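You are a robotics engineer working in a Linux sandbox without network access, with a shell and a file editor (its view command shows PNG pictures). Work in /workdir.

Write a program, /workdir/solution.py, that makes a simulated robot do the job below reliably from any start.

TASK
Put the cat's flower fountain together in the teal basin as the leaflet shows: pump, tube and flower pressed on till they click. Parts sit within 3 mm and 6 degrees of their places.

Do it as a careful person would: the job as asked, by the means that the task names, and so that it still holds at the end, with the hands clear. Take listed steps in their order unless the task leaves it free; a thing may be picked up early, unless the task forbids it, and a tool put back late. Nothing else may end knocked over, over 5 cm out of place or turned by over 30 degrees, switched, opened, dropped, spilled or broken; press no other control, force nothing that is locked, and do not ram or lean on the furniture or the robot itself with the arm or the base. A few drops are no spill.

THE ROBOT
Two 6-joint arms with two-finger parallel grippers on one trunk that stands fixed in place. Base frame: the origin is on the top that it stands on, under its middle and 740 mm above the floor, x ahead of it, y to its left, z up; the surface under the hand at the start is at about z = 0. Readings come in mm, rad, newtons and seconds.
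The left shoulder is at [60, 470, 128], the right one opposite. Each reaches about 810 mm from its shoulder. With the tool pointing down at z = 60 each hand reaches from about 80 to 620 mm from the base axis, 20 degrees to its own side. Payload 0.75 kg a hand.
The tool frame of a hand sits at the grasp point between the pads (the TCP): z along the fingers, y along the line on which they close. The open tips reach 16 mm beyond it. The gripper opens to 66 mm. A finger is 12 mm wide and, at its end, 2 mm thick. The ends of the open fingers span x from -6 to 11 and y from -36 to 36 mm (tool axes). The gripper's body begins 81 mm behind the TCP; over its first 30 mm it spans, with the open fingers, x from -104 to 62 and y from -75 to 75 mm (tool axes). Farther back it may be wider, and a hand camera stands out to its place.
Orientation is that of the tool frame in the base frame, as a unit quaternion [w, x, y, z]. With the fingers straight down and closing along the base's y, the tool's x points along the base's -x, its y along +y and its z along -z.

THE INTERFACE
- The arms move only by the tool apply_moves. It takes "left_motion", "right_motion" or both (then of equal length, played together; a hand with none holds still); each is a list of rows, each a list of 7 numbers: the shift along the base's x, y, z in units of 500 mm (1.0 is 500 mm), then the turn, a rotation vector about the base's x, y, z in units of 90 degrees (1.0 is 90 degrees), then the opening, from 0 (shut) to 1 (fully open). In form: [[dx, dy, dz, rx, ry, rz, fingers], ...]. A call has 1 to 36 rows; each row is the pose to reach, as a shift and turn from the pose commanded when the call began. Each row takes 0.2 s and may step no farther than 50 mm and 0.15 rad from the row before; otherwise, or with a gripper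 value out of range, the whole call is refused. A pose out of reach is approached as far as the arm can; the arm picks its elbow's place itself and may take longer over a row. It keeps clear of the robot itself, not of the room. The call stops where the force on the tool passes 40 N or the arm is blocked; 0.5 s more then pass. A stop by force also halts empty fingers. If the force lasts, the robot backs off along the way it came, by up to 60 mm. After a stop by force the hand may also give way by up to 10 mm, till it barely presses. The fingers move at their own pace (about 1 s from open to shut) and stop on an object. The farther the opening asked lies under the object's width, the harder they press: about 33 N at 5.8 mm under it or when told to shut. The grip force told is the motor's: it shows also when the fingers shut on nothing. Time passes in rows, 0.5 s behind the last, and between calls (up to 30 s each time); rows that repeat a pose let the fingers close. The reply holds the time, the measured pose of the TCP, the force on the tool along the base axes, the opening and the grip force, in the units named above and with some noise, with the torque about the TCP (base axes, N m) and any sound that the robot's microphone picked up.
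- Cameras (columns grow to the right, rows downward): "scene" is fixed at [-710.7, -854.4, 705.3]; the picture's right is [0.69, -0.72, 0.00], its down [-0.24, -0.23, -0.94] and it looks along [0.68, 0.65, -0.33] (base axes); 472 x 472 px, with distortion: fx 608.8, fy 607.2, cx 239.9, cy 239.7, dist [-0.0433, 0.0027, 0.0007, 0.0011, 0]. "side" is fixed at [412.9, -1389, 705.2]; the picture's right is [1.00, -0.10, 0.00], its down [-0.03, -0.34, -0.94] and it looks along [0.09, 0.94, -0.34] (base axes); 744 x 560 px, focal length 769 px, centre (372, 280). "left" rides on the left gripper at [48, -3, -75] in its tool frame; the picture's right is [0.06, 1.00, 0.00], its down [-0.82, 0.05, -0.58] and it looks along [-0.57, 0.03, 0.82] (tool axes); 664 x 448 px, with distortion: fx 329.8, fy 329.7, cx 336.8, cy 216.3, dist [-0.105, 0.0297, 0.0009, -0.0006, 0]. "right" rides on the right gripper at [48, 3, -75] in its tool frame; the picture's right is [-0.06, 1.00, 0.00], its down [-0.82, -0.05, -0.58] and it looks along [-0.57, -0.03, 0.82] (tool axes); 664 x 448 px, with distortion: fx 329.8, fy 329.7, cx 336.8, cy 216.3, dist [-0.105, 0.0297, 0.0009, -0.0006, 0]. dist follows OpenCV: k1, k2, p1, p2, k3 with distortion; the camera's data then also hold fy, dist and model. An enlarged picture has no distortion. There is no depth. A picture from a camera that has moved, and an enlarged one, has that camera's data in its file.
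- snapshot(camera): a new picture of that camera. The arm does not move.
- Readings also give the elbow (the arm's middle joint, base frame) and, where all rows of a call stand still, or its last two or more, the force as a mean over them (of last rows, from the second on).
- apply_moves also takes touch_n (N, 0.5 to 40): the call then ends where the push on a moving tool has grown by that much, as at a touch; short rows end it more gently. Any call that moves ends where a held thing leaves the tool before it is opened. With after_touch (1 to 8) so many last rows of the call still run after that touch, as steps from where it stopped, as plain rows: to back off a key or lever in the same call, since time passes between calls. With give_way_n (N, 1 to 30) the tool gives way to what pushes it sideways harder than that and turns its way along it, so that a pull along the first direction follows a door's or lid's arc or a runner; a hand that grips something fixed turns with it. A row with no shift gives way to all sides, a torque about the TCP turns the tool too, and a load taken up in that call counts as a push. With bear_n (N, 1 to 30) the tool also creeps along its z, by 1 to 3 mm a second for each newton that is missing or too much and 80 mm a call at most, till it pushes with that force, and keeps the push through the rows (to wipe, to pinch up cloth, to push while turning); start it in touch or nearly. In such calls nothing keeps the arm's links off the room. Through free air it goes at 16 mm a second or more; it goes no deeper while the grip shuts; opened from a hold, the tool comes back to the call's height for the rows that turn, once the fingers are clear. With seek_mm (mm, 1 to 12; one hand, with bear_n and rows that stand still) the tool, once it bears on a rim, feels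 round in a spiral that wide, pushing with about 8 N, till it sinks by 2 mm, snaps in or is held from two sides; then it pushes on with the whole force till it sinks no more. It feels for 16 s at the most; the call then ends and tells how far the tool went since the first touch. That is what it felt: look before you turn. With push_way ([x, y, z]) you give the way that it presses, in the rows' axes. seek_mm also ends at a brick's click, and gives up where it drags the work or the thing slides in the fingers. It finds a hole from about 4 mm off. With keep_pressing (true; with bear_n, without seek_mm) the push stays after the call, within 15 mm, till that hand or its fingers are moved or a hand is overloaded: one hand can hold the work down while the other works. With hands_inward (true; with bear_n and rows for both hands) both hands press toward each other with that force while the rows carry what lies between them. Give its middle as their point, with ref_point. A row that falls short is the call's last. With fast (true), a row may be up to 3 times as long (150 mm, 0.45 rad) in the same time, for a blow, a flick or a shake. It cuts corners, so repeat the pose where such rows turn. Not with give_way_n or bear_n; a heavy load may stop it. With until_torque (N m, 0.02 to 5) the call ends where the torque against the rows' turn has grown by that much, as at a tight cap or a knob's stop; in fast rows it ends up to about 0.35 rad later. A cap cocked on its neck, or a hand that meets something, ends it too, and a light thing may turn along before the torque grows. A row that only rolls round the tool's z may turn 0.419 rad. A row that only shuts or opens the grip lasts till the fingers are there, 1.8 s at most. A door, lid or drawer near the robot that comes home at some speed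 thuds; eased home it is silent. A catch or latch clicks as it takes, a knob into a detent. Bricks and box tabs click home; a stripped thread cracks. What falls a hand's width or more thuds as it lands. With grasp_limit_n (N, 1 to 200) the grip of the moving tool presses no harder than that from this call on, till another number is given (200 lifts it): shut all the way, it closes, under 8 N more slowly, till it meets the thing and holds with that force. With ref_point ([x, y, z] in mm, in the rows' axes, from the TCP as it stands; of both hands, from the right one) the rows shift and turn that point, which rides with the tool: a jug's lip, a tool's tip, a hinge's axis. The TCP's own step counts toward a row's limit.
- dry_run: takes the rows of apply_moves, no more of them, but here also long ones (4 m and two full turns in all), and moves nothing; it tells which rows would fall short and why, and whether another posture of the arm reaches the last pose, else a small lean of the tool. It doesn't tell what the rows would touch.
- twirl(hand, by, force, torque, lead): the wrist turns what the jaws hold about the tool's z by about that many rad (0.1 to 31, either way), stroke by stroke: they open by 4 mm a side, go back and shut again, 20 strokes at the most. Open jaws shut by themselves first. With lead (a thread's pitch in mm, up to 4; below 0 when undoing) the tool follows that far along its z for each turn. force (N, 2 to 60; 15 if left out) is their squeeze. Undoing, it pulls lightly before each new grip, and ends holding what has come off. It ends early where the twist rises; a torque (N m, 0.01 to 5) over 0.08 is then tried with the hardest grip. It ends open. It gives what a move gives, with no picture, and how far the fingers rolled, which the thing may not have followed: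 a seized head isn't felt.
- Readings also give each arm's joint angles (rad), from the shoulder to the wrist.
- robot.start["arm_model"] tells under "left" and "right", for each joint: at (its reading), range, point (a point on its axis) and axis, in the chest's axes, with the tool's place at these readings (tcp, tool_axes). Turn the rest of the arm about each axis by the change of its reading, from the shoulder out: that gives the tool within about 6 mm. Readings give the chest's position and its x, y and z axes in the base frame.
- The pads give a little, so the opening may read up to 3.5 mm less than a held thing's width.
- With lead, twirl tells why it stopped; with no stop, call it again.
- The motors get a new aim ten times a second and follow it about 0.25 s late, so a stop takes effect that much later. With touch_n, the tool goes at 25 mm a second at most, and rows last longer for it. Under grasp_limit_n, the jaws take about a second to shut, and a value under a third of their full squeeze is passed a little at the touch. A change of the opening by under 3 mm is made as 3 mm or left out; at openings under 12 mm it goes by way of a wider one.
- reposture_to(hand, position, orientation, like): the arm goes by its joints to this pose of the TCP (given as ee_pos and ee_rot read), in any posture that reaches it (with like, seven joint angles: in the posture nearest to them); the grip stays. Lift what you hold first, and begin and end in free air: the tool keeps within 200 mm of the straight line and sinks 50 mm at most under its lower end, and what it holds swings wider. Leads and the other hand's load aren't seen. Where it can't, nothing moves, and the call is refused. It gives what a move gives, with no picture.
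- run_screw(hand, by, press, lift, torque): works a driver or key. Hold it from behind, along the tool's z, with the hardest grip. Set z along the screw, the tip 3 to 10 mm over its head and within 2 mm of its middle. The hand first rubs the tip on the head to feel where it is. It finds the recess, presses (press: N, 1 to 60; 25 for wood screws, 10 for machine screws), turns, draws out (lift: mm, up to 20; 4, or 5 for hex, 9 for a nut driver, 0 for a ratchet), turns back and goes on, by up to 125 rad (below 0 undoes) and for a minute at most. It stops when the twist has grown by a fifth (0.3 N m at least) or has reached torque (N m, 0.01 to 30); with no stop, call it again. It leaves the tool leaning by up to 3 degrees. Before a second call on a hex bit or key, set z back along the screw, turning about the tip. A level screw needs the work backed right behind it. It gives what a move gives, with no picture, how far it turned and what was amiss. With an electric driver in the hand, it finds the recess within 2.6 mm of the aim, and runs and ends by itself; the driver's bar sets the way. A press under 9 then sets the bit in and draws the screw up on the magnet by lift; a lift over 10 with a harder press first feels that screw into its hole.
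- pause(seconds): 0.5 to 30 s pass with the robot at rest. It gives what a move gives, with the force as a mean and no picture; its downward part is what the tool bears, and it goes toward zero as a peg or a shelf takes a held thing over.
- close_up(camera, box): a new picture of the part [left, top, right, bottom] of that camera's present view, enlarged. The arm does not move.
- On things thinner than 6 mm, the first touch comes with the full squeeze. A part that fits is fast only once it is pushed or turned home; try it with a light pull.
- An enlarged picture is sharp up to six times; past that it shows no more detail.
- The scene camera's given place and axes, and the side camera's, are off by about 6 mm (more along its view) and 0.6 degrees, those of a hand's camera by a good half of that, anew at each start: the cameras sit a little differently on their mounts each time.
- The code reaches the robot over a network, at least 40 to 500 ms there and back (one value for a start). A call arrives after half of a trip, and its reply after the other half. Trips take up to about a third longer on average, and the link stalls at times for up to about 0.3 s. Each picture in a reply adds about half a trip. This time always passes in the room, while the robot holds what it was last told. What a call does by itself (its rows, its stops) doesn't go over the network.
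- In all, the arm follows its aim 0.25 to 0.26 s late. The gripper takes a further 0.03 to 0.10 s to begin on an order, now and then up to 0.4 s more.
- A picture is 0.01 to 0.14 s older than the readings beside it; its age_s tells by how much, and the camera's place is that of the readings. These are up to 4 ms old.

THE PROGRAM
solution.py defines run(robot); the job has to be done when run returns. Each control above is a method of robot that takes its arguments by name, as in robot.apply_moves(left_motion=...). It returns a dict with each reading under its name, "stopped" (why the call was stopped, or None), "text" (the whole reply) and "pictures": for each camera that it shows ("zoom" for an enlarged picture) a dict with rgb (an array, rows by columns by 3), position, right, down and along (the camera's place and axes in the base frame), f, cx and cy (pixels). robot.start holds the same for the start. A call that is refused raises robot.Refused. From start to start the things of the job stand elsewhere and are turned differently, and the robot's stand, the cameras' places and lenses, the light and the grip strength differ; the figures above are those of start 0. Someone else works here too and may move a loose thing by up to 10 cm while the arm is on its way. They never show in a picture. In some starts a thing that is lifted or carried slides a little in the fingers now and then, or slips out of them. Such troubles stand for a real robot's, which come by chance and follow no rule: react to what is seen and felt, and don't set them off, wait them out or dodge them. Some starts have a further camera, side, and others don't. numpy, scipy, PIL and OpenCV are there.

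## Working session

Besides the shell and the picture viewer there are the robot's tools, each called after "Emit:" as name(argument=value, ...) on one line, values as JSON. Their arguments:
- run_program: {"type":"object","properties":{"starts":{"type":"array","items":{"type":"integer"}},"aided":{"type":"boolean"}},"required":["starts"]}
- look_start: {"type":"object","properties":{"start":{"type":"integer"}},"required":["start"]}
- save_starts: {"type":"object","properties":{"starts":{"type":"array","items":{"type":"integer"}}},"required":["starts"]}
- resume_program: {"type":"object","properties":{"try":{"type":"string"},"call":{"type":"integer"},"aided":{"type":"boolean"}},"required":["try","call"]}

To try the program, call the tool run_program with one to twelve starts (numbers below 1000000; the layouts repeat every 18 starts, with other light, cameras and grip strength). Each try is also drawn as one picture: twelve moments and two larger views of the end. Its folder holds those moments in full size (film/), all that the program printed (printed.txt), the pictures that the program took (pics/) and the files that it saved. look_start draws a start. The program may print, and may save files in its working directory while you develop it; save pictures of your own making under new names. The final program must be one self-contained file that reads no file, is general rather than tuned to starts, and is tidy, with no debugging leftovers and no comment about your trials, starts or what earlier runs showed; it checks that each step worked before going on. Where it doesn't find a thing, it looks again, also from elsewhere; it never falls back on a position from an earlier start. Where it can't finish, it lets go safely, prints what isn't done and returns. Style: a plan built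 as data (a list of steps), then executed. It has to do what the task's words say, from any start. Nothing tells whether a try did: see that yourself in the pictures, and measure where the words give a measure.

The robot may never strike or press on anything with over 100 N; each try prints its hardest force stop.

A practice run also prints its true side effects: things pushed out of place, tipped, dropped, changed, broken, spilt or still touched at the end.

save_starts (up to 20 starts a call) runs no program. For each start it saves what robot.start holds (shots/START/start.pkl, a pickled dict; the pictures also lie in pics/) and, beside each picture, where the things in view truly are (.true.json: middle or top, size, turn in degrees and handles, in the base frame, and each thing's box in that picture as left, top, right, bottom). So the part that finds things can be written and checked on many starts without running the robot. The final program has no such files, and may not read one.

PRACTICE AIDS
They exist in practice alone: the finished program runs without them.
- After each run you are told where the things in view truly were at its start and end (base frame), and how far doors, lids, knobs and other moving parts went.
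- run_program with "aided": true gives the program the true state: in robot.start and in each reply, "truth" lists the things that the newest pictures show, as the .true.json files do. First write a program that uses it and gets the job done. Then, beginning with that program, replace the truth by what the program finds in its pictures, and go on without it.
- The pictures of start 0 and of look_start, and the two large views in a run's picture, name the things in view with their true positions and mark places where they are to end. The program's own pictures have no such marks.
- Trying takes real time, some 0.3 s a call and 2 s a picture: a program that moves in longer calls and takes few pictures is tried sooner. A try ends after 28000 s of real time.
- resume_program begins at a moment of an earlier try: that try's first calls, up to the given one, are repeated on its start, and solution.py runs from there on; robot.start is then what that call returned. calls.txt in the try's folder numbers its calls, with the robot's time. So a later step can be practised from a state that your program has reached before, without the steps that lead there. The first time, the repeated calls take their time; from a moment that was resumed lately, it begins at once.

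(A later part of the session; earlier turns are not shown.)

```bash
cd /workdir; cat > solution.py <<'E'
import numpy as np
from scipy.spatial.transform import Rotation as R
from PIL import Image

def rot(q): return R.from_quat([q[1],q[2],q[3],q[0]])
def run(robot):
    s=robot.start
    def save(r,name,cam):
        Image.fromarray(r['pictures'][cam]['rgb']).save(name+'.png')
    r=robot.close_up(camera='side',box=[110,290,350,500]); print(list(r['pictures']))
    r=robot.close_up(camera='side',box=[170,295,270,375])
    r=robot.close_up(camera='side',box=[140,385,240,455])
    r=robot.close_up(camera='side',box=[200,410,320,490])
    r=robot.close_up(camera='side',box=[240,285,340,355])
    r=robot.close_up(camera='scene',box=[180,270,260,345])
    r=robot.close_up(camera='scene',box=[225,290,305,360])
    # move the left hand to look at the leaflet
    p0=np.array(s['left_ee_pos']); R0=rot(s['left_ee_rot'])
    tgt=np.array([380,369,260.])
    n=12
    rows=[]
    for i in range(1,n+1):
        f=i/n
        rows.append(list((tgt-p0)*f/500)+[0,-f*30/90,0,1])
    r=robot.apply_moves(left_motion=rows)
    print(r['text']); print(list(r['pictures']))
    r=robot.snapshot(camera='left')
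    r=robot.close_up(camera='scene',box=[185,160,335,285])
    rows=[]
    for i in range(1,n+1):
        f=i/n
        rows.append([-f*60/500,0,f*60/500]+[0,-f*15/90,0,1])
    r=robot.apply_moves(left_motion=rows)
    print(r['text'])
    r=robot.snapshot(camera='left')
    r=robot.close_up(camera='left',box=[100,0,360,200])
    r=robot.close_up(camera='left',box=[320,0,580,200])
E
```

```text
(no output)
```

Emit:
run_program(starts=[0], aided=true)

```text
start 0: the program ran to its end; ended at 8 s after 14 calls; force stops 0; side effects: none; picture: runs/002_start0/film.png
truly, at the start (base frame, mm): fountain basin middle [254.0, -19.0, 39.0], turned -94.0 degrees; foam collar middle [272.0, 125.0, 19.0], turned -94.0 degrees; filter dish middle [374.0, 245.0, 18.0], turned -94.0 degrees; charcoal pod middle [171.0, -135.0, 15.0], turned -94.0 degrees; charcoal pod middle [248.0, -161.0, 15.0], turned -94.0 degrees; drinking disc middle [334.0, -298.0, 21.0], turned -94.0 degrees; fountain pump middle [189.0, 108.0, 30.0], turned -94.0 degrees; riser tube middle [206.0, 180.0, 42.0], turned -94.0 degrees; flower spout middle [176.0, -226.0, 24.0], turned -94.0 degrees; flower fountain board middle [296.0, -22.0, 12.0], turned -94.0 degrees; green t-shirt middle [361.0, -502.0, 32.0], its own corners (two of the hem, then the upper outer ends) [[365.0, -581.0, 1.0], [357.0, -509.0, 1.0], [459.0, -453.0, 1.0], [284.0, -557.0, 1.0]], the middle of its top edge [383.0, -418.0, 5.0], 20% lying open; flower fountain leaflet middle [658.0, 369.0, 133.0], turned -90.0 degrees
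truly, at the end (base frame, mm): fountain basin middle [254.0, -19.0, 39.0], turned -94.0 degrees; foam collar middle [272.0, 125.0, 19.0], turned -94.0 degrees; filter dish middle [374.0, 245.0, 18.0], turned -94.0 degrees; charcoal pod middle [171.0, -135.0, 15.0], turned -94.0 degrees; charcoal pod middle [248.0, -161.0, 15.0], turned -94.0 degrees; drinking disc middle [334.0, -298.0, 21.0], turned -94.0 degrees; fountain pump middle [189.0, 108.0, 30.0], turned -94.0 degrees; riser tube middle [206.0, 180.0, 42.0], turned -94.0 degrees; flower spout middle [176.0, -226.0, 24.0], turned -94.0 degrees; flower fountain board middle [296.0, -22.0, 12.0], turned -94.0 degrees; flower fountain leaflet middle [658.0, 369.0, 133.0], turned -90.0 degrees; green t-shirt middle [361.0, -502.0, 32.0], its own corners (two of the hem, then the upper outer ends) [[365.0, -581.0, 1.0], [357.0, -509.0, 1.0], [459.0, -453.0, 1.0], [284.0, -557.0, 1.0]], the middle of its top edge [383.0, -418.0, 5.0], 20% lying open
['zoom']
time_s: 4.1
left_ee_pos: [379.5, 365.8, 261.6]
left_ee_rot: [0.249, 0.006, 0.969, 0.003]
left_contact_force: [2.7, -1.1, 1.3]
left_torque: [0.02, 0.02, 0.07]
left_width: 65.9
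left_finger_force: 0.1
left_joint angles: [0.44, -0.37, 0.0, 1.916, -0.232, 1.145, 0.476]
left_elbow: [11.9, 492.9, 429.1]
right_ee_pos: [322.8, -142.3, 228.2]
right_ee_rot: [-0.005, -0.004, 1.0, -0.007]
right_contact_force: [0.2, 1.6, 0.2]
right_torque: [0.05, -0.04, -0.01]
right_width: 65.9
right_finger_force: 0.1
right_joint angles: [0.895, 0.222, 0.0, 1.281, 0.0, 1.656, 0.885]
right_elbow: [138.1, -373.0, 408.1]
left joints allow a turn about the tool's z of: [3.491, -2.443]
chest position: [-0.1, 0.1, 127.9]
chest axes: [[1.0, 0.0, 0.0], [0.0, 1.0, 0.0], [0.0, 0.0, 1.0]]
[]
time_s: 7.4
left_ee_pos: [321.5, 369.7, 323.6]
left_ee_rot: [0.378, 0.001, 0.926, 0.004]
left_contact_force: [1.8, -1.3, 2.0]
left_torque: [0.0, 0.0, -0.04]
left_width: 65.9
left_finger_force: 0.1
left_joint angles: [0.695, -0.653, 0.0, 2.009, -0.51, 1.192, 0.737]
left_elbow: [-43.2, 556.1, 403.0]
right_ee_pos: [322.7, -142.3, 228.3]
right_ee_rot: [-0.005, -0.004, 1.0, -0.007]
right_contact_force: [0.9, -0.7, 0.3]
right_torque: [0.07, 0.01, -0.01]
right_width: 65.9
right_finger_force: 0.0
right_joint angles: [0.895, 0.222, 0.0, 1.281, 0.0, 1.656, 0.885]
right_elbow: [138.1, -373.0, 408.1]
left joints allow a turn about the tool's z of: [3.665, -2.269]
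chest position: [-0.1, 0.1, 127.9]
chest axes: [[1.0, 0.0, 0.0], [0.0, 1.0, 0.0], [0.0, 0.0, 1.0]]
```

```bash
cd /workdir; ls -R runs | head -80; cat runs/002_start0/calls.txt
```

```text
runs:
002_start0

runs/002_start0:
calls.txt
film
film.png
pics
printed.txt
solution.py

runs/002_start0/film:
00_0s.png
01_0s.png
02_0s.png
03_7s.png
04_7s.png
05_7s.png
06_7s.png
07_7s.png
08_7s.png
09_8s.png
10_8s.png
11_8s.png

runs/002_start0/pics:
000_left.json
000_left.png
000_right.json
000_right.png
000_scene.json
000_scene.png
000_side.json
000_side.png
001_zoom.json
001_zoom.png
002_zoom.json
002_zoom.png
003_zoom.json
003_zoom.png
004_zoom.json
004_zoom.png
005_zoom.json
005_zoom.png
006_zoom.json
006_zoom.png
007_zoom.json
007_zoom.png
009_left.json
009_left.png
010_zoom.json
010_zoom.png
013_left.json
013_left.png
014_zoom.json
014_zoom.png
015_zoom.json
015_zoom.png
1 0.1 s close_up
2 0.3 s close_up
3 0.4 s close_up
4 0.6 s close_up
5 0.7 s close_up
6 0.9 s close_up
7 1.1 s close_up
8 4.1 s apply_moves
9 4.2 s snapshot
10 4.4 s close_up
11 7.4 s apply_moves
12 7.5 s snapshot
13 7.7 s close_up
14 7.9 s close_up
```

View /workdir/runs/002_start0/pics/013_left.png

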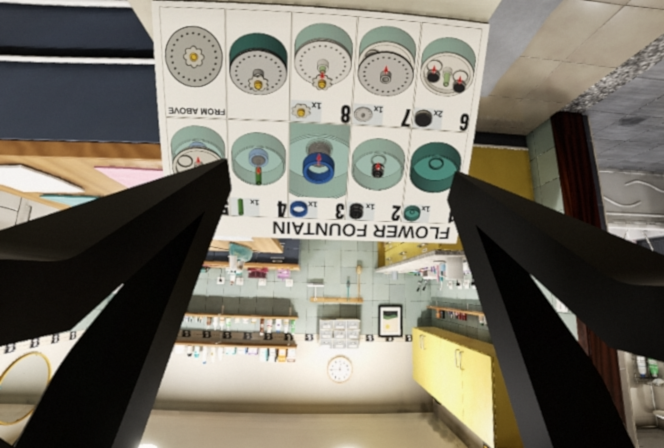

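View /workdir/runs/002_start0/pics/010_zoom.png

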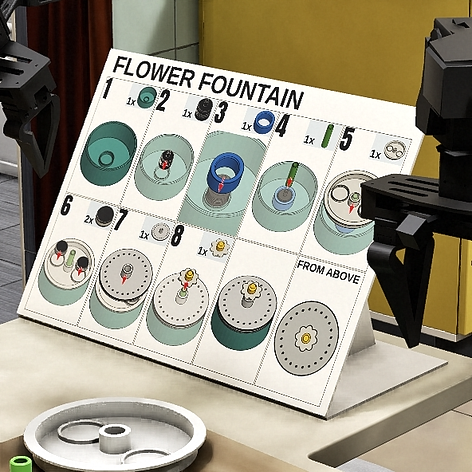

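View /workdir/runs/002_start0/pics/001_zoom.png

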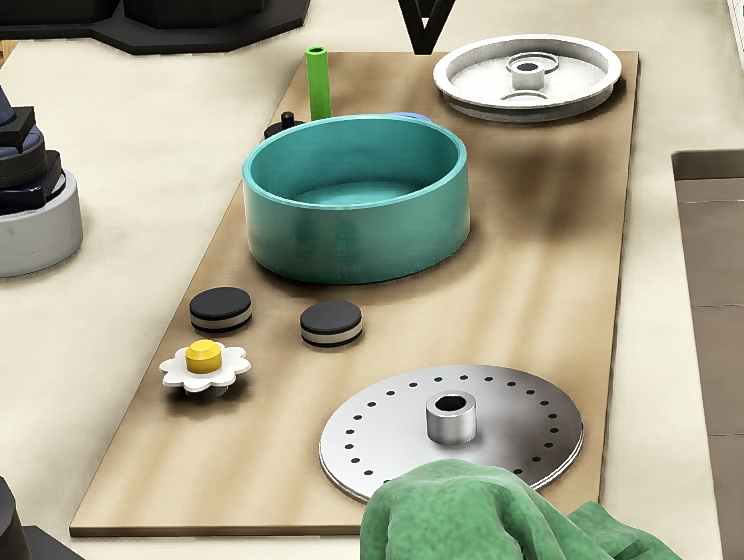

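```bash
cd /workdir; python3 -c "
from PIL import Image
p='runs/002_start0/pics/'
ims=[Image.open(p+f'00{i}_zoom.png') for i in (2,3,4,5)]
print([i.size for i in ims])
W=Image.new('RGB',(1488,1120))
for k,i in enumerate(ims): W.paste(i,((k%2)*744,(k//2)*560))
W.save('/tmp/a.png')
ims=[Image.open(p+f'0{i}_zoom.png').rotate(180) for i in (15,14)]
print([i.size for i in ims])
W=Image.new('RGB',(1328,520))
for k,i in enumerate(ims): W.paste(i,((k%2)*664,0))
W.save('/tmp/b.png')
ims=[Image.open(p+f'00{i}_zoom.png') for i in (6,7)]
W=Image.new('RGB',(944,472))
for k,i in enumerate(ims): W.paste(i,((k%2)*472,0))
W.save('/tmp/c.png')
"; cat runs/002_start0/pics/002_zoom.json
```

```text
[(744, 560), (744, 560), (744, 560), (744, 560)]
[(664, 447), (664, 447)]
{"position": [412.9, -1389.0, 705.2], "right": [0.9955, -0.095, 0.0], "down": [-0.0326, -0.3411, -0.9395], "along": [0.0893, 0.9352, -0.3426], "f": 5385.1, "cx": 1436.0, "cy": -105.0, "age_s": 0.079}
```

View /tmp/a.png

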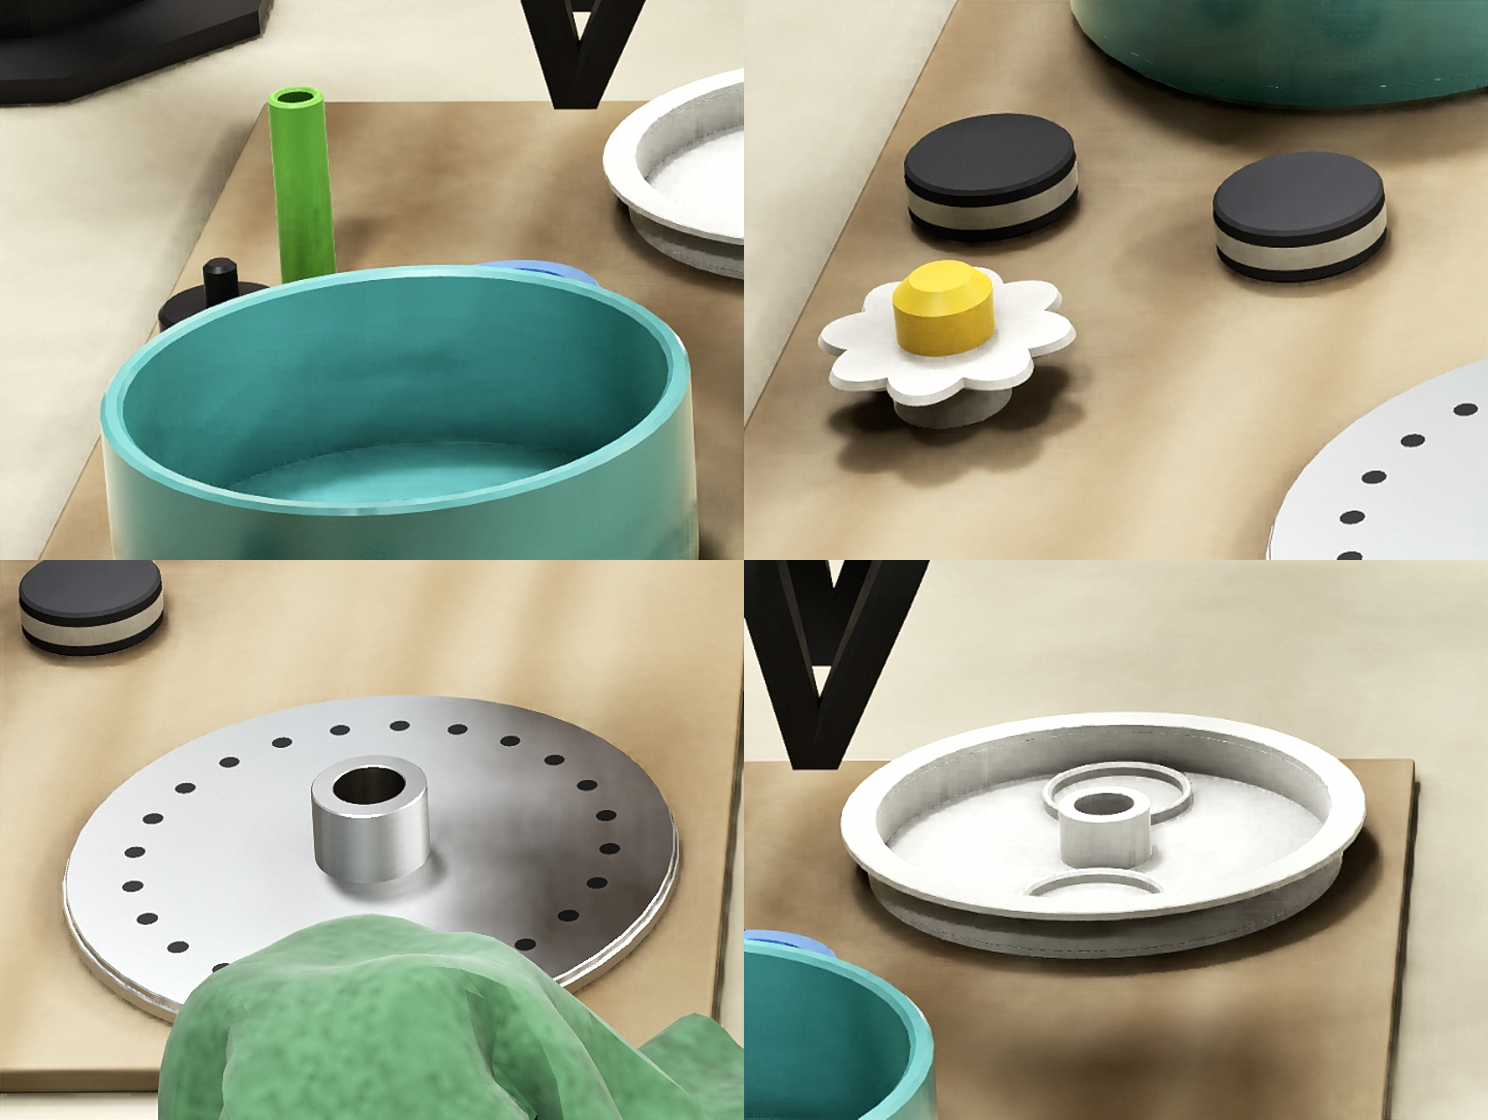

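View /tmp/b.png

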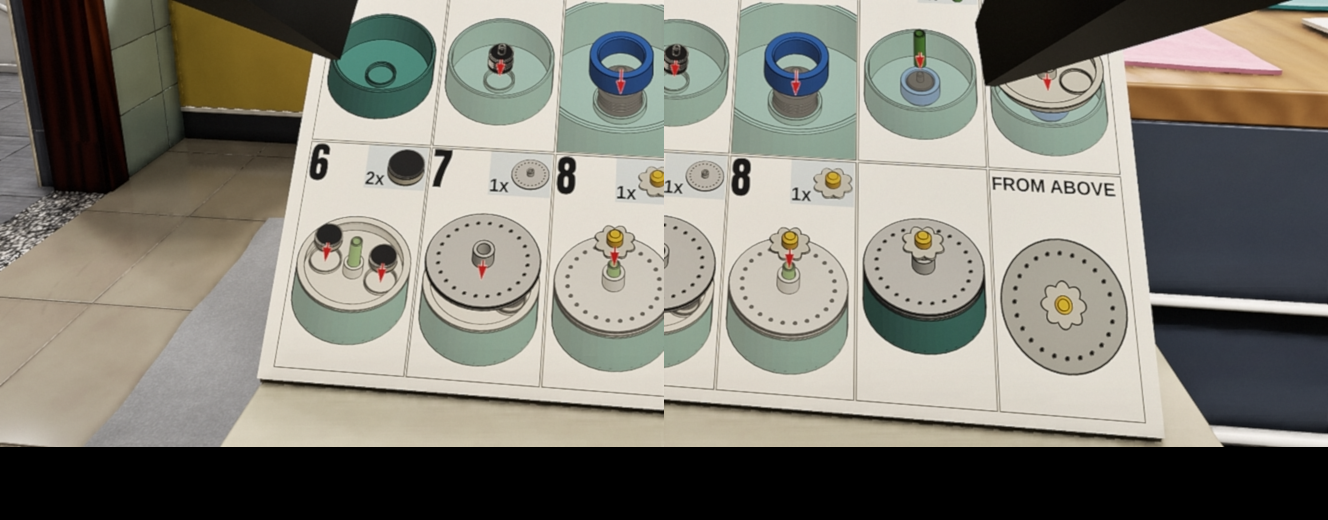

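View /tmp/c.png

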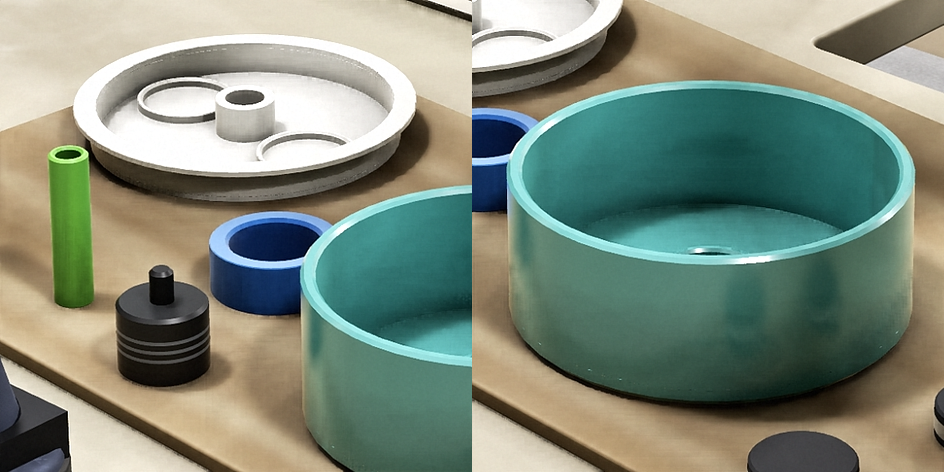

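```bash
cd /workdir; mkdir -p dev
cat > dev/base0.py <<'E'
import pickle
import numpy as np
from scipy.spatial.transform import Rotation as R

def rot(q): return R.from_quat([q[1],q[2],q[3],q[0]])
DOWN=R.from_matrix([[-1,0,0],[0,1,0],[0,0,-1]])
def ori(yaw=0,pitch=0):
    return R.from_euler('z',yaw,degrees=True)*R.from_euler('y',-pitch,degrees=True)*DOWN
class Dev:
    def __init__(s,robot):
        s.r=robot; s.last=robot.start; s.log=[]
        s.cmd={h:(np.array(s.last[h+'_ee_pos']),rot(s.last[h+'_ee_rot'])) for h in ('left','right')}
        s.g={'left':1.,'right':1.}
    def rec(s,tag,r):
        s.log.append((tag,r,{h:(p.copy(),q.as_matrix()) for h,(p,q) in s.cmd.items()})); s.last=r if 'left_ee_pos' in r else s.last
        return r
    def go(s,h,p=None,q=None,g=None,step=30,hold=0,**kw):
        p0,q0=s.cmd[h]
        p=p0 if p is None else np.array(p,float); q=q0 if q is None else q
        if g is not None: s.g[h]=g
        rv=(q*q0.inv()).as_rotvec()
        n=int(max(1,np.ceil(np.linalg.norm(p-p0)/step),np.ceil(np.linalg.norm(rv)/.14)))
        rows=[[*((p-p0)*i/n/500),*(rv*i/n/(np.pi/2)),s.g[h]] for i in range(1,n+1)]
        rows+=[rows[-1]]*hold
        r=s.r.apply_moves(**{h+'_motion':[[float(v) for v in x] for x in rows]},**kw)
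        s.cmd[h]=(p,q)
        s.rec('move',r)
        print(h,'cmd',p.round(1),'err',(np.array(r[h+'_ee_pos'])-p).round(1),'rot',np.degrees((rot(r[h+'_ee_rot'])*q.inv()).as_rotvec()).round(1),'F',r[h+'_contact_force'],'w',r[h+'_width'],r['stopped'])
        return r
    def snap(s,h,tag='snap'): return s.rec(tag,s.r.snapshot(camera=h))
    def zoom(s,h,box,tag='zoom'): return s.rec(tag,s.r.close_up(camera=h,box=box))
    def save(s): pickle.dump(s.log,open('log.pkl','wb'))
E
cat > dev/exp1.py <<'E'
def run(robot):
    d=Dev(robot)
    T={}
    for t in robot.start['truth']: T.setdefault(t['name'],[]).append(np.array(t['centre']))
    print(robot.start['truth'][0])
    B=T['fountain basin'][0]
    for h,sg in (('left',1),('right',-1)):
        o='right' if h=='left' else 'left'
        d.go(o,[300,-sg*300,250],ori())
        for dx,dy,z,yaw,pit in [(-60,sg*130,260,0,0),(-60,sg*60,260,0,0),(-60,0,260,0,0),(-60,0,200,0,0),(-30,0,150,0,0),(0,0,120,0,0),(0,0,90,0,0),(0,0,60,0,0),(0,0,90,0,0),(0,0,120,0,0),(0,sg*40,150,-sg*45,0),(0,sg*60,170,-sg*90,0),(0,sg*180,170,-sg*90,20),(60,sg*120,260,0,-25),(-60,sg*230,200,0,0)]:
            d.go(h,[B[0]+dx,B[1]+dy,z],ori(yaw,pit))
            r=d.snap(h)
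        print(r['text']); print({k:v for k,v in r.items() if k not in('pictures','text')})
        d.go(h,[B[0]+20,B[1]+sg*200,150],ori())
        for g in (1,.6,.3,0):
            d.go(h,g=g,hold=5); d.snap(h,'fing'); d.zoom(h,[200,110,480,290],'fingz')
        d.go(h,g=1,hold=3)
        # small steps
        for ax in range(3):
            for k in (1,1,1,1,1,-1,-1,-1,-1,-1,-1,-1):
                p=d.cmd[h][0].copy(); p[ax]+=k; d.go(h,p)
    d.save()
E
cat dev/base0.py dev/exp1.py > solution.py
```

```text
(no output)
```

Emit:
run_program(starts=[0], aided=true)

```text
start 0: the program ran to its end; ended at 134 s after 162 calls; force stops 0; side effects: none; picture: runs/003_start0/film.png
truly, at the start (base frame, mm): fountain basin middle [254.0, -19.0, 39.0], turned -94.0 degrees; foam collar middle [272.0, 125.0, 19.0], turned -94.0 degrees; filter dish middle [374.0, 245.0, 18.0], turned -94.0 degrees; charcoal pod middle [171.0, -135.0, 15.0], turned -94.0 degrees; charcoal pod middle [248.0, -161.0, 15.0], turned -94.0 degrees; drinking disc middle [334.0, -298.0, 21.0], turned -94.0 degrees; fountain pump middle [189.0, 108.0, 30.0], turned -94.0 degrees; riser tube middle [206.0, 180.0, 42.0], turned -94.0 degrees; flower spout middle [176.0, -226.0, 24.0], turned -94.0 degrees; flower fountain board middle [296.0, -22.0, 12.0], turned -94.0 degrees; green t-shirt middle [361.0, -502.0, 32.0], its own corners (two of the hem, then the upper outer ends) [[365.0, -581.0, 1.0], [357.0, -509.0, 1.0], [459.0, -453.0, 1.0], [284.0, -557.0, 1.0]], the middle of its top edge [383.0, -418.0, 5.0], 20% lying open; flower fountain leaflet middle [658.0, 369.0, 133.0], turned -90.0 degrees
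truly, at the end (base frame, mm): fountain basin middle [254.0, -19.0, 39.0], turned -94.0 degrees; foam collar middle [272.0, 125.0, 19.0], turned -94.0 degrees; filter dish middle [374.0, 245.0, 18.0], turned -94.0 degrees; charcoal pod middle [171.0, -135.0, 15.0], turned -94.0 degrees; charcoal pod middle [248.0, -161.0, 15.0], turned -94.0 degrees; drinking disc middle [334.0, -298.0, 21.0], turned -94.0 degrees; fountain pump middle [189.0, 108.0, 30.0], turned -94.0 degrees; riser tube middle [206.0, 180.0, 42.0], turned -94.0 degrees; flower spout middle [176.0, -226.0, 24.0], turned -94.0 degrees; flower fountain board middle [296.0, -22.0, 12.0], turned -94.0 degrees; green t-shirt middle [361.0, -502.0, 32.0], its own corners (two of the hem, then the upper outer ends) [[365.0, -581.0, 1.0], [357.0, -509.0, 1.0], [459.0, -453.0, 1.0], [284.0, -557.0, 1.0]], the middle of its top edge [383.0, -418.0, 5.0], 20% lying open; flower fountain leaflet middle [658.0, 369.0, 133.0], turned -90.0 degrees
1.  -0.7  1.8] rot [0.  0.  0.1] F [1.8, 2.0, -0.2] w 65.9 None
right cmd [ 272. -218.  150.] err [ 0.9 -1.7  1.7] rot [0.  0.  0.1] F [1.9, 1.7, 0.3] w 65.9 None
right cmd [ 272. -217.  150.] err [ 0.8 -2.7  1.7] rot [0.  0.  0.1] F [1.1, 0.8, -0.2] w 65.9 None
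right cmd [ 272. -216.  150.] err [-0.1 -2.8  2. ] rot [0.  0.  0.1] F [0.2, -0.4, 0.4] w 65.9 None
right cmd [ 272. -215.  150.] err [-0.1 -3.8  2. ] rot [0.  0.  0.1] F [0.4, -0.9, -0.2] w 65.9 None
right cmd [ 272. -214.  150.] err [-0.8 -4.4  1.8] rot [0.  0.  0.1] F [-1.1, -1.4, -1.5] w 65.9 None
right cmd [ 272. -215.  150.] err [-0.8 -3.3  1.9] rot [0.  0.  0.1] F [-0.7, -0.2, -0.6] w 65.9 None
right cmd [ 272. -216.  150.] err [-0.8 -2.2  2. ] rot [0.  0.  0.1] F [-1.1, -1.0, 0.3] w 65.9 None
right cmd [ 272. -217.  150.] err [-0.8 -1.2  2. ] rot [0.  0.  0.1] F [0.2, 0.4, 0.0] w 65.9 None
right cmd [ 272. -218.  150.] err [-0.8 -0.2  1.9] rot [0.  0.  0.1] F [2.4, 1.4, 0.3] w 65.9 None
right cmd [ 272. -219.  150.] err [-1.1  0.4  1.3] rot [0.  0.  0.1] F [1.6, 2.2, 0.8] w 65.9 None
right cmd [ 272. -220.  150.] err [-1.4  1.4  1.2] rot [-0.1  0.1  0.1] F [1.4, 1.8, 0.6] w 65.9 None
right cmd [ 272. -221.  150.] err [-1.7  1.9  1. ] rot [-0.1  0.1  0.1] F [2.1, 2.9, 0.7] w 65.9 None
right cmd [ 272. -221.  151.] err [-1.8  0.8  1.3] rot [-0.1  0.   0.1] F [1.9, 1.7, 0.6] w 65.9 None
right cmd [ 272. -221.  152.] err [-1.9  0.6  0.3] rot [-0.1  0.1  0.1] F [1.6, 1.3, -0.7] w 65.9 None
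right cmd [ 272. -221.  153.] err [-2.3  0.  -0.6] rot [-0.2  0.2  0.1] F [1.3, 2.1, -0.9] w 65.9 None
right cmd [ 272. -221.  154.] err [-2.6 -0.5 -1.8] rot [-0.5  0.3  0.1] F [0.5, 1.5, -2.0] w 65.9 None
right cmd [ 272. -221.  155.] err [-3.1 -1.2 -2.5] rot [-0.5  0.3  0.1] F [-0.3, 0.7, -1.9] w 65.9 None
right cmd [ 272. -221.  154.] err [-3.  -1.2 -1.3] rot [-0.5  0.3  0.1] F [0.4, 1.0, -0.6] w 65.9 None
right cmd [ 272. -221.  153.] err [-2.7 -0.9 -0.2] rot [-0.3  0.3  0.1] F [-0.3, 1.9, -0.4] w 65.9 None
right cmd [ 272. -221.  152.] err [-2.3 -0.2  0.8] rot [-0.3  0.2  0.1] F [0.2, 1.6, -0.1] w 65.9 None
right cmd [ 272. -221.  151.] err [-1.9  0.3  1.8] rot [-0.1  0.1  0.1] F [1.6, 2.4, 0.2] w 65.9 None
right cmd [ 272. -221.  150.] err [-1.6  0.3  2.4] rot [0.  0.  0.1] F [2.2, 2.6, 1.1] w 65.9 None
right cmd [ 272. -221.  149.] err [-1.3  0.6  2.9] rot [ 0.1 -0.1  0.1] F [1.8, 1.2, 0.2] w 65.9 None
right cmd [ 272. -221.  148.] err [-1.3  0.8  3.6] rot [ 0.2 -0.2  0.1] F [1.0, 1.6, 0.0] w 65.9 None
```

```bash
cd /workdir; ls runs/003_start0; cut -c1-600 runs/003_start0/printed.txt | head -85
```

```text
calls.txt
film
film.png
log.pkl
pics
printed.txt
solution.py
{'name': 'fountain basin', 'centre': [254.0, -19.0, 39.0], 'size': [160.0, 160.0, 62.0], 'yaw': -94.0, 'tilt': 0, 'foot_top_z': [8.0, 70.0]}
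right cmd [ 300. -300.  250.] err [1.5 1.4 2.6] rot [ 0.3  0.  -0.1] F [2.1, 1.2, 1.1] w 65.9 None
left cmd [194. 111. 260.] err [ 0.2 -4.5 -2.3] rot [ 0.1 -0.1 -0.2] F [1.3, -3.9, 1.7] w 65.9 None
left cmd [194.  41. 260.] err [1.2 1.4 0.3] rot [ 0.1 -0.3 -0.1] F [-0.4, 4.2, -2.8] w 65.9 None
left cmd [194. -19. 260.] err [2.1 2.  0.8] rot [ 0.1 -0.3  0. ] F [0.1, 4.3, -1.1] w 65.9 None
left cmd [194. -19. 200.] err [ 3.3 -1.7 -8.5] rot [ 1.  -0.1 -0.1] F [2.7, -6.2, 1.2] w 65.9 None
left cmd [224. -19. 150.] err [ 0.1 -0.5  2.2] rot [-0.2 -0.5  0.1] F [-0.8, -1.0, 0.8] w 65.9 None
left cmd [254. -19. 120.] err [-1.7 -0.2  2.9] rot [-0.3 -0.5  0.1] F [-0.5, -0.8, 1.2] w 65.9 None
left cmd [254. -19.  90.] err [-2.   0.4  3.7] rot [-0.5 -0.6 -0.1] F [0.2, -0.9, 2.2] w 65.9 None
left cmd [254. -19.  60.] err [-2.5  1.6  3.4] rot [-0.5 -0.6 -0.1] F [-0.8, -1.0, 1.1] w 65.9 None
left cmd [254. -19.  90.] err [ -4.    5.5 -13.8] rot [ 1.3  0.2 -0.1] F [-0.5, 0.8, -1.9] w 65.9 None
left cmd [254. -19. 120.] err [ -3.4   4.5 -15.5] rot [ 1.5  0.3 -0.1] F [-0.1, 0.5, -1.6] w 65.9 None
left cmd [254.  21. 150.] err [-2.6 -2.6 -8.7] rot [0.7 1.  0.3] F [1.8, -5.3, -0.1] w 65.9 None
left cmd [254.  41. 170.] err [-1.7 -2.4 -7.4] rot [0.8 1.8 0.3] F [2.8, -4.5, 0.6] w 65.9 None
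left cmd [254. 161. 170.] err [0.5 0.8 1.5] rot [ 0.7  1.7 -0.3] F [0.9, -2.6, 0.1] w 65.9 None
left cmd [314. 101. 260.] err [-1.5 -1.7  0.3] rot [-0.1 -0.3  0.1] F [-4.6, 5.3, -3.4] w 65.9 None
left cmd [194. 211. 200.] err [ 1.4 -0.8  3. ] rot [-0.2 -0.1 -0.1] F [1.4, -1.4, 0.9] w 65.9 None
taken
{'stopped': None, 'taken': '', 'truth': [{'name': 'fountain basin', 'centre': [254.0, -19.0, 39.0], 'size': [160.0, 160.0, 62.0], 'yaw': -94.0, 'tilt': 0, 'foot_top_z': [8.0, 70.0]}, {'name': 'foam collar', 'centre': [272.0, 125.0, 19.0], 'size': [56.0, 56.0, 22.0], 'yaw': -94.0, 'tilt': 0, 'foot_top_z': [8.0, 30.0]}, {'name': 'filter dish', 'centre': [374.0, 245.0, 18.0], 'size': [160.0, 160.0, 20.0], 'yaw': -94.0, 'tilt': 0, 'foot_top_z': [8.0, 28.0]}, {'name': 'charcoal pod', 'centre': [171.0, -135.0, 15.0], 'size': [40.0, 40.0, 14.0], 'yaw': -94.0, 'tilt': 0, 'foot_top_z': [8.0, 22.0]}, {'
left cmd [274. 181. 150.] err [-5.8  5.6  1.4] rot [-0.1 -0.1 -0.1] F [-2.0, 1.8, -0.4] w 65.9 None
left cmd [274. 181. 150.] err [-5.2  4.8  1. ] rot [-0.2 -0.2 -0.1] F [-2.5, 2.6, 0.3] w 65.9 None
left cmd [274. 181. 150.] err [-4.4  4.4  1.5] rot [ 0.  -0.2 -0.1] F [-1.9, 2.5, -1.2] w 40.0 None
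left cmd [274. 181. 150.] err [-3.9  4.5  0.9] rot [ 0.1 -0.1 -0.1] F [-1.2, 2.2, -1.8] w 19.8 None
left cmd [274. 181. 150.] err [-4.   3.5  1. ] rot [-0.1 -0.1 -0.2] F [-0.8, 1.3, -0.1] w 0.0 None
left cmd [274. 181. 150.] err [-3.5  3.9  1.4] rot [ 0.  -0.2 -0.2] F [-0.7, 1.4, -0.2] w 65.9 None
left cmd [275. 181. 150.] err [-4.4  3.9  1.5] rot [ 0.2 -0.1 -0.2] F [-2.4, 1.9, -1.2] w 65.9 None
left cmd [276. 181. 150.] err [-4.7  3.   1.4] rot [ 0.2 -0.1 -0.2] F [-2.3, 2.7, -0.6] w 65.9 None
left cmd [277. 181. 150.] err [-5.   2.4  1.3] rot [ 0.2 -0.1 -0.3] F [-2.6, 2.2, -1.7] w 65.9 None
left cmd [278. 181. 150.] err [-4.   3.1  1.4] rot [ 0.1  0.  -0.1] F [-1.9, 1.2, -0.9] w 65.9 None
left cmd [279. 181. 150.] err [-4.1  3.4  1.3] rot [-0.1  0.   0.1] F [-1.5, 1.6, -0.4] w 65.9 None
left cmd [278. 181. 150.] err [-2.9  3.3  1.4] rot [-0.1  0.   0.1] F [-0.5, 0.4, -0.7] w 65.9 None
left cmd [277. 181. 150.] err [-1.9  3.2  1.4] rot [-0.1  0.   0.1] F [0.0, -0.2, -0.6] w 65.9 None
left cmd [276. 181. 150.] err [-0.8  3.1  1.5] rot [-0.1  0.   0.1] F [0.1, -0.3, 0.8] w 65.9 None
left cmd [275. 181. 150.] err [0.1 3.1 1.5] rot [-0.1  0.   0.1] F [-1.0, -0.8, -0.1] w 65.9 None
left cmd [274. 181. 150.] err [1.1 2.8 1.5] rot [-0.2  0.   0.3] F [1.5, -1.0, -0.2] w 65.9 None
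left cmd [273. 181. 150.] err [0.8 1.7 1.3] rot [-0.1  0.   0.3] F [1.3, -2.2, 1.0] w 65.9 None
left cmd [272. 181. 150.] err [0.9 2.1 0.5] rot [0.  0.  0.3] F [2.7, -2.4, 0.7] w 65.9 None
left cmd [272. 182. 150.] err [0.7 1.3 0.1] rot [0.  0.1 0.3] F [1.8, -2.5, 0.2] w 65.9 None
left cmd [272. 183. 150.] err [0.6 0.4 0.1] rot [0.  0.1 0.3] F [1.5, -1.9, -0.2] w 65.9 None
left cmd [272. 184. 150.] err [-0.4  0.6 -0.4] rot [0.  0.1 0.3] F [2.5, -1.4, -0.7] w 65.9 None
left cmd [272. 185. 150.] err [-0.6 -0.2 -0.1] rot [0.  0.1 0.3] F [2.2, -2.3, 0.7] w 65.9 None
left cmd [272. 186. 150.] err [-0.7 -1.1 -0.1] rot [0.  0.1 0.3] F [2.5, -2.2, 0.3] w 65.9 None
left cmd [272. 185. 150.] err [-0.7  0.  -0.1] rot [0.  0.1 0.3] F [1.8, -1.2, -0.3] w 65.9 None
left cmd [272. 184. 150.] err [-0.7  1.1 -0.1] rot [0.  0.1 0.3] F [1.1, -1.8, 0.2] w 65.9 None
left cmd [272. 183. 150.] err [-0.7  2.1 -0.1] rot [0.  0.1 0.3] F [0.0, -0.1, 0.5] w 65.9 None
left cmd [272. 182. 150.] err [-0.8  3.1  0. ] rot [0.  0.1 0.3] F [-0.1, 0.2, -1.1] w 65.9 None
left cmd [272. 181. 150.] err [-0.5  4.4  0.1] rot [0.  0.1 0.3] F [-0.8, 1.2, -1.4] w 65.9 None
left cmd [272. 180. 150.] err [-0.5  4.9  0.8] rot [0.  0.1 0.3] F [-1.5, 2.0, -1.2] w 65.9 None
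left cmd [272. 179. 150.] err [-0.6  4.6  1.7] rot [-0.2  0.   0.3] F [-2.0, 2.0, -1.6] w 65.9 None
left cmd [272. 179. 151.] err [-0.8  4.8  0.8] rot [-0.1  0.   0.3] F [-1.3, 2.1, -1.7] w 65.9 None
left cmd [272. 179. 152.] err [-0.7  4.3  1.3] rot [-0.1  0.   0.3] F [-1.0, 2.9, -0.9] w 65.9 None
left cmd [272. 179. 153.] err [-0.7  4.3  0.5] rot [-0.1  0.   0.3] F [-0.4, 1.1, -1.9] w 65.9 None
left cmd [272. 179. 154.] err [-1.1  4.7 -0.4] rot [0.1 0.1 0.3] F [-1.5, 1.5, -0.8] w 65.9 None
left cmd [272. 179. 155.] err [-1.6  5.1 -1.4] rot [0.2 0.2 0.3] F [-0.7, 1.5, -2.0] w 65.9 None
left cmd [272. 179. 154.] err [-1.6  5.  -0.2] rot [0.1 0.2 0.3] F [-0.4, 1.3, -1.3] w 65.9 None
left cmd [272. 179. 153.] err [-1.4  4.7  0.9] rot [0.1 0.1 0.3] F [-1.0, 1.7, -0.9] w 65.9 None
left cmd [272. 179. 152.] err [-0.7  4.2  2.1] rot [-0.1  0.   0.3] F [-1.0, 1.3, -0.7] w 65.9 None
left cmd [272. 179. 151.] err [-0.4  3.7  3. ] rot [-0.2  0.   0.3] F [-1.4, 2.8, 0.3] w 65.9 None
left cmd [272. 179. 150.] err [-0.1  2.7  4. ] rot [-0.3 -0.2  0.3] F [-0.2, 1.5, -0.1] w 65.9 None
left cmd [272. 179. 149.] err [0.5 2.3 5.1] rot [-0.5 -0.3  0.3] F [1.2, 0.0, 1.4] w 65.9 None
left cmd [272. 179. 148.] err [0.7 1.9 5.7] rot [-0.7 -0.3  0.3] F [0.9, -0.5, 1.5] w 65.9 None
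left cmd [300. 300. 250.] err [-1.5  0.4 -0.9] rot [0.  0.8 0.3] F [-0.5, -1.1, -1.5] w 65.9 None
right cmd [ 194. -149.  260.] err [ 1.5 -4.9  0.9] rot [ 0.  -0.1  0.1] F [-1.5, -2.4, -2.1] w 65.9 None
right cmd [194. -79. 260.] err [ 1.9 -4.5 -0.8] rot [-0.2 -0.2  0.1] F [-1.1, -3.3, -1.7] w 65.9 None
right cmd [194. -19. 260.] err [ 2.  -3.8 -0.5] rot [-0.3 -0.2  0.1] F [-1.7, -5.0, -2.6] w 65.9 None
right cmd [194. -19. 200.] err [ 3.1 -1.2 -7.4] rot [-1.  0.  0.] F [1.5, 5.1, 1.1] w 65.9 None
right cmd [224. -19. 150.] err [-1.2 -1.2  4.6] rot [ 0.5 -0.5 -0.2] F [-0.4, 1.0, 1.8] w 65.9 None
right cmd [254. -19. 120.] err [-2.7 -0.7  5. ] rot [ 0.5 -0.5 -0.1] F [0.4, 0.8, -0.2] w 65.9 None
right cmd [254. -19.  90.] err [-2.9 -1.8  5.2] rot [ 0.5 -0.5 -0.1] F [-0.3, 0.4, 0.8] w 65.9 None
right cmd [254. -19.  60.] err [-3.  -2.4  5.5] rot [ 0.5 -0.5 -0.1] F [0.5, 0.4, 0.5] w 65.9 None
right cmd [254. -19.  90.] err [ -4.7  -5.8 -12.7] rot [-1.6  0.3 -0.1] F [0.1, -0.7, -2.0] w 65.9 None
right cmd [254. -19. 120.] err [ -4.1  -3.9 -12.7] rot [-1.6  0.3 -0.1] F [0.0, -0.1, -1.2] w 65.9 None
right cmd [254. -59. 150.] err [-2.6  0.6 -5. ] rot [-0.3  1.  -0.1] F [1.5, 3.0, 1.2] w 65.9 None
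right cmd [254. -79. 170.] err [-1.4  2.4 -4. ] rot [-0.7  1.7 -0.2] F [1.1, 5.1, -0.2] w 65.9 None
right cmd [ 254. -199.  170.] err [-0.9  0.3  0.7] rot [-0.5  1.6  0.7] F [2.1, 1.9, 0.8] w 65.9 None
right cmd [ 314. -139.  260.] err [-1.2 -0.5  0.3] rot [ 0.  -0.4  0.2] F [-4.2, -3.8, -2.9] w 65.9 None
right cmd [ 194. -249.  200.] err [1.9 1.9 3.4] rot [0.3 0.1 0.1] F [1.3, 2.5, 0.5] w 65.9 None
taken
{'stopped': None, 'taken': '', 'truth': [{'name': 'fountain basin', 'centre': [254.0, -19.0, 39.0], 'size': [160.0, 160.0, 62.0], 'yaw': -94.0, 'tilt': 0, 'foot_top_z': [8.0, 70.0]}, {'name': 'foam collar', 'centre': [272.0, 125.0, 19.0], 'size': [56.0, 56.0, 22.0], 'yaw': -94.0, 'tilt': 0, 'foot_top_z': [8.0, 30.0]}, {'name': 'filter dish', 'centre': [374.0, 245.0, 18.0], 'size': [160.0, 160.0, 20.0], 'yaw': -94.0, 'tilt': 0, 'foot_top_z': [8.0, 28.0]}, {'name': 'charcoal pod', 'centre': [171.0, -135.0, 15.0], 'size': [40.0, 40.0, 14.0], 'yaw': -94.0, 'tilt': 0, 'foot_top_z': [8.0, 22.0]}, {'
right cmd [ 274. -219.  150.] err [-5.2 -4.   1.2] rot [-0.1  0.2  0.1] F [-1.3, -2.1, -1.1] w 65.9 None
right cmd [ 274. -219.  150.] err [-4.6 -3.4  1.3] rot [0.  0.1 0.1] F [-2.0, -0.9, -1.2] w 65.9 None
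right cmd [ 274. -219.  150.] err [-3.6 -2.4  1.4] rot [ 0.2 -0.1  0.1] F [-0.8, -1.2, -0.1] w 40.0 None
right cmd [ 274. -219.  150.] err [-3.4 -2.3  1.6] rot [ 0.2 -0.1  0.1] F [-0.3, -1.4, -0.6] w 19.8 None
right cmd [ 274. -219.  150.] err [-3.2 -2.2  1.8] rot [ 0.2 -0.1  0.1] F [-1.2, -2.2, -1.4] w 0.0 None
right cmd [ 274. -219.  150.] err [-3.1 -2.4  2. ] rot [ 0.2 -0.1  0.1] F [-1.4, -0.8, 0.1] w 65.9 None
```

```bash
cd /workdir; cat > dev/mont.py <<'E'
import sys,glob
from PIL import Image, ImageDraw
import numpy as np
def mont(ims,out,cols=3,w=500,labels=None):
    ims=[Image.fromarray(i) if isinstance(i,np.ndarray) else i for i in ims]
    h=max(int(i.size[1]*w/i.size[0]) for i in ims)
    W=Image.new('RGB',(cols*w,h*((len(ims)+cols-1)//cols)))
    for k,i in enumerate(ims):
        j=i.convert('RGB').resize((w,int(i.size[1]*w/i.size[0])),Image.LANCZOS)
        if labels: ImageDraw.Draw(j).text((3,3),str(labels[k]),fill=(255,0,255))
        W.paste(j,((k%cols)*w,(k//cols)*h))
    W.save(out)
if __name__=='__main__':
    cols,w=int(sys.argv[1]),int(sys.argv[2]); fs=sys.argv[3:]
    mont([Image.open(f) for f in fs],'/tmp/m.png',cols,w,[f.split('/')[-1] for f in fs])
E
python3 dev/mont.py 4 400 $(ls runs/003_start0/pics/*left.png | sed -n 2,17p)
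```

```text
(no output)
```

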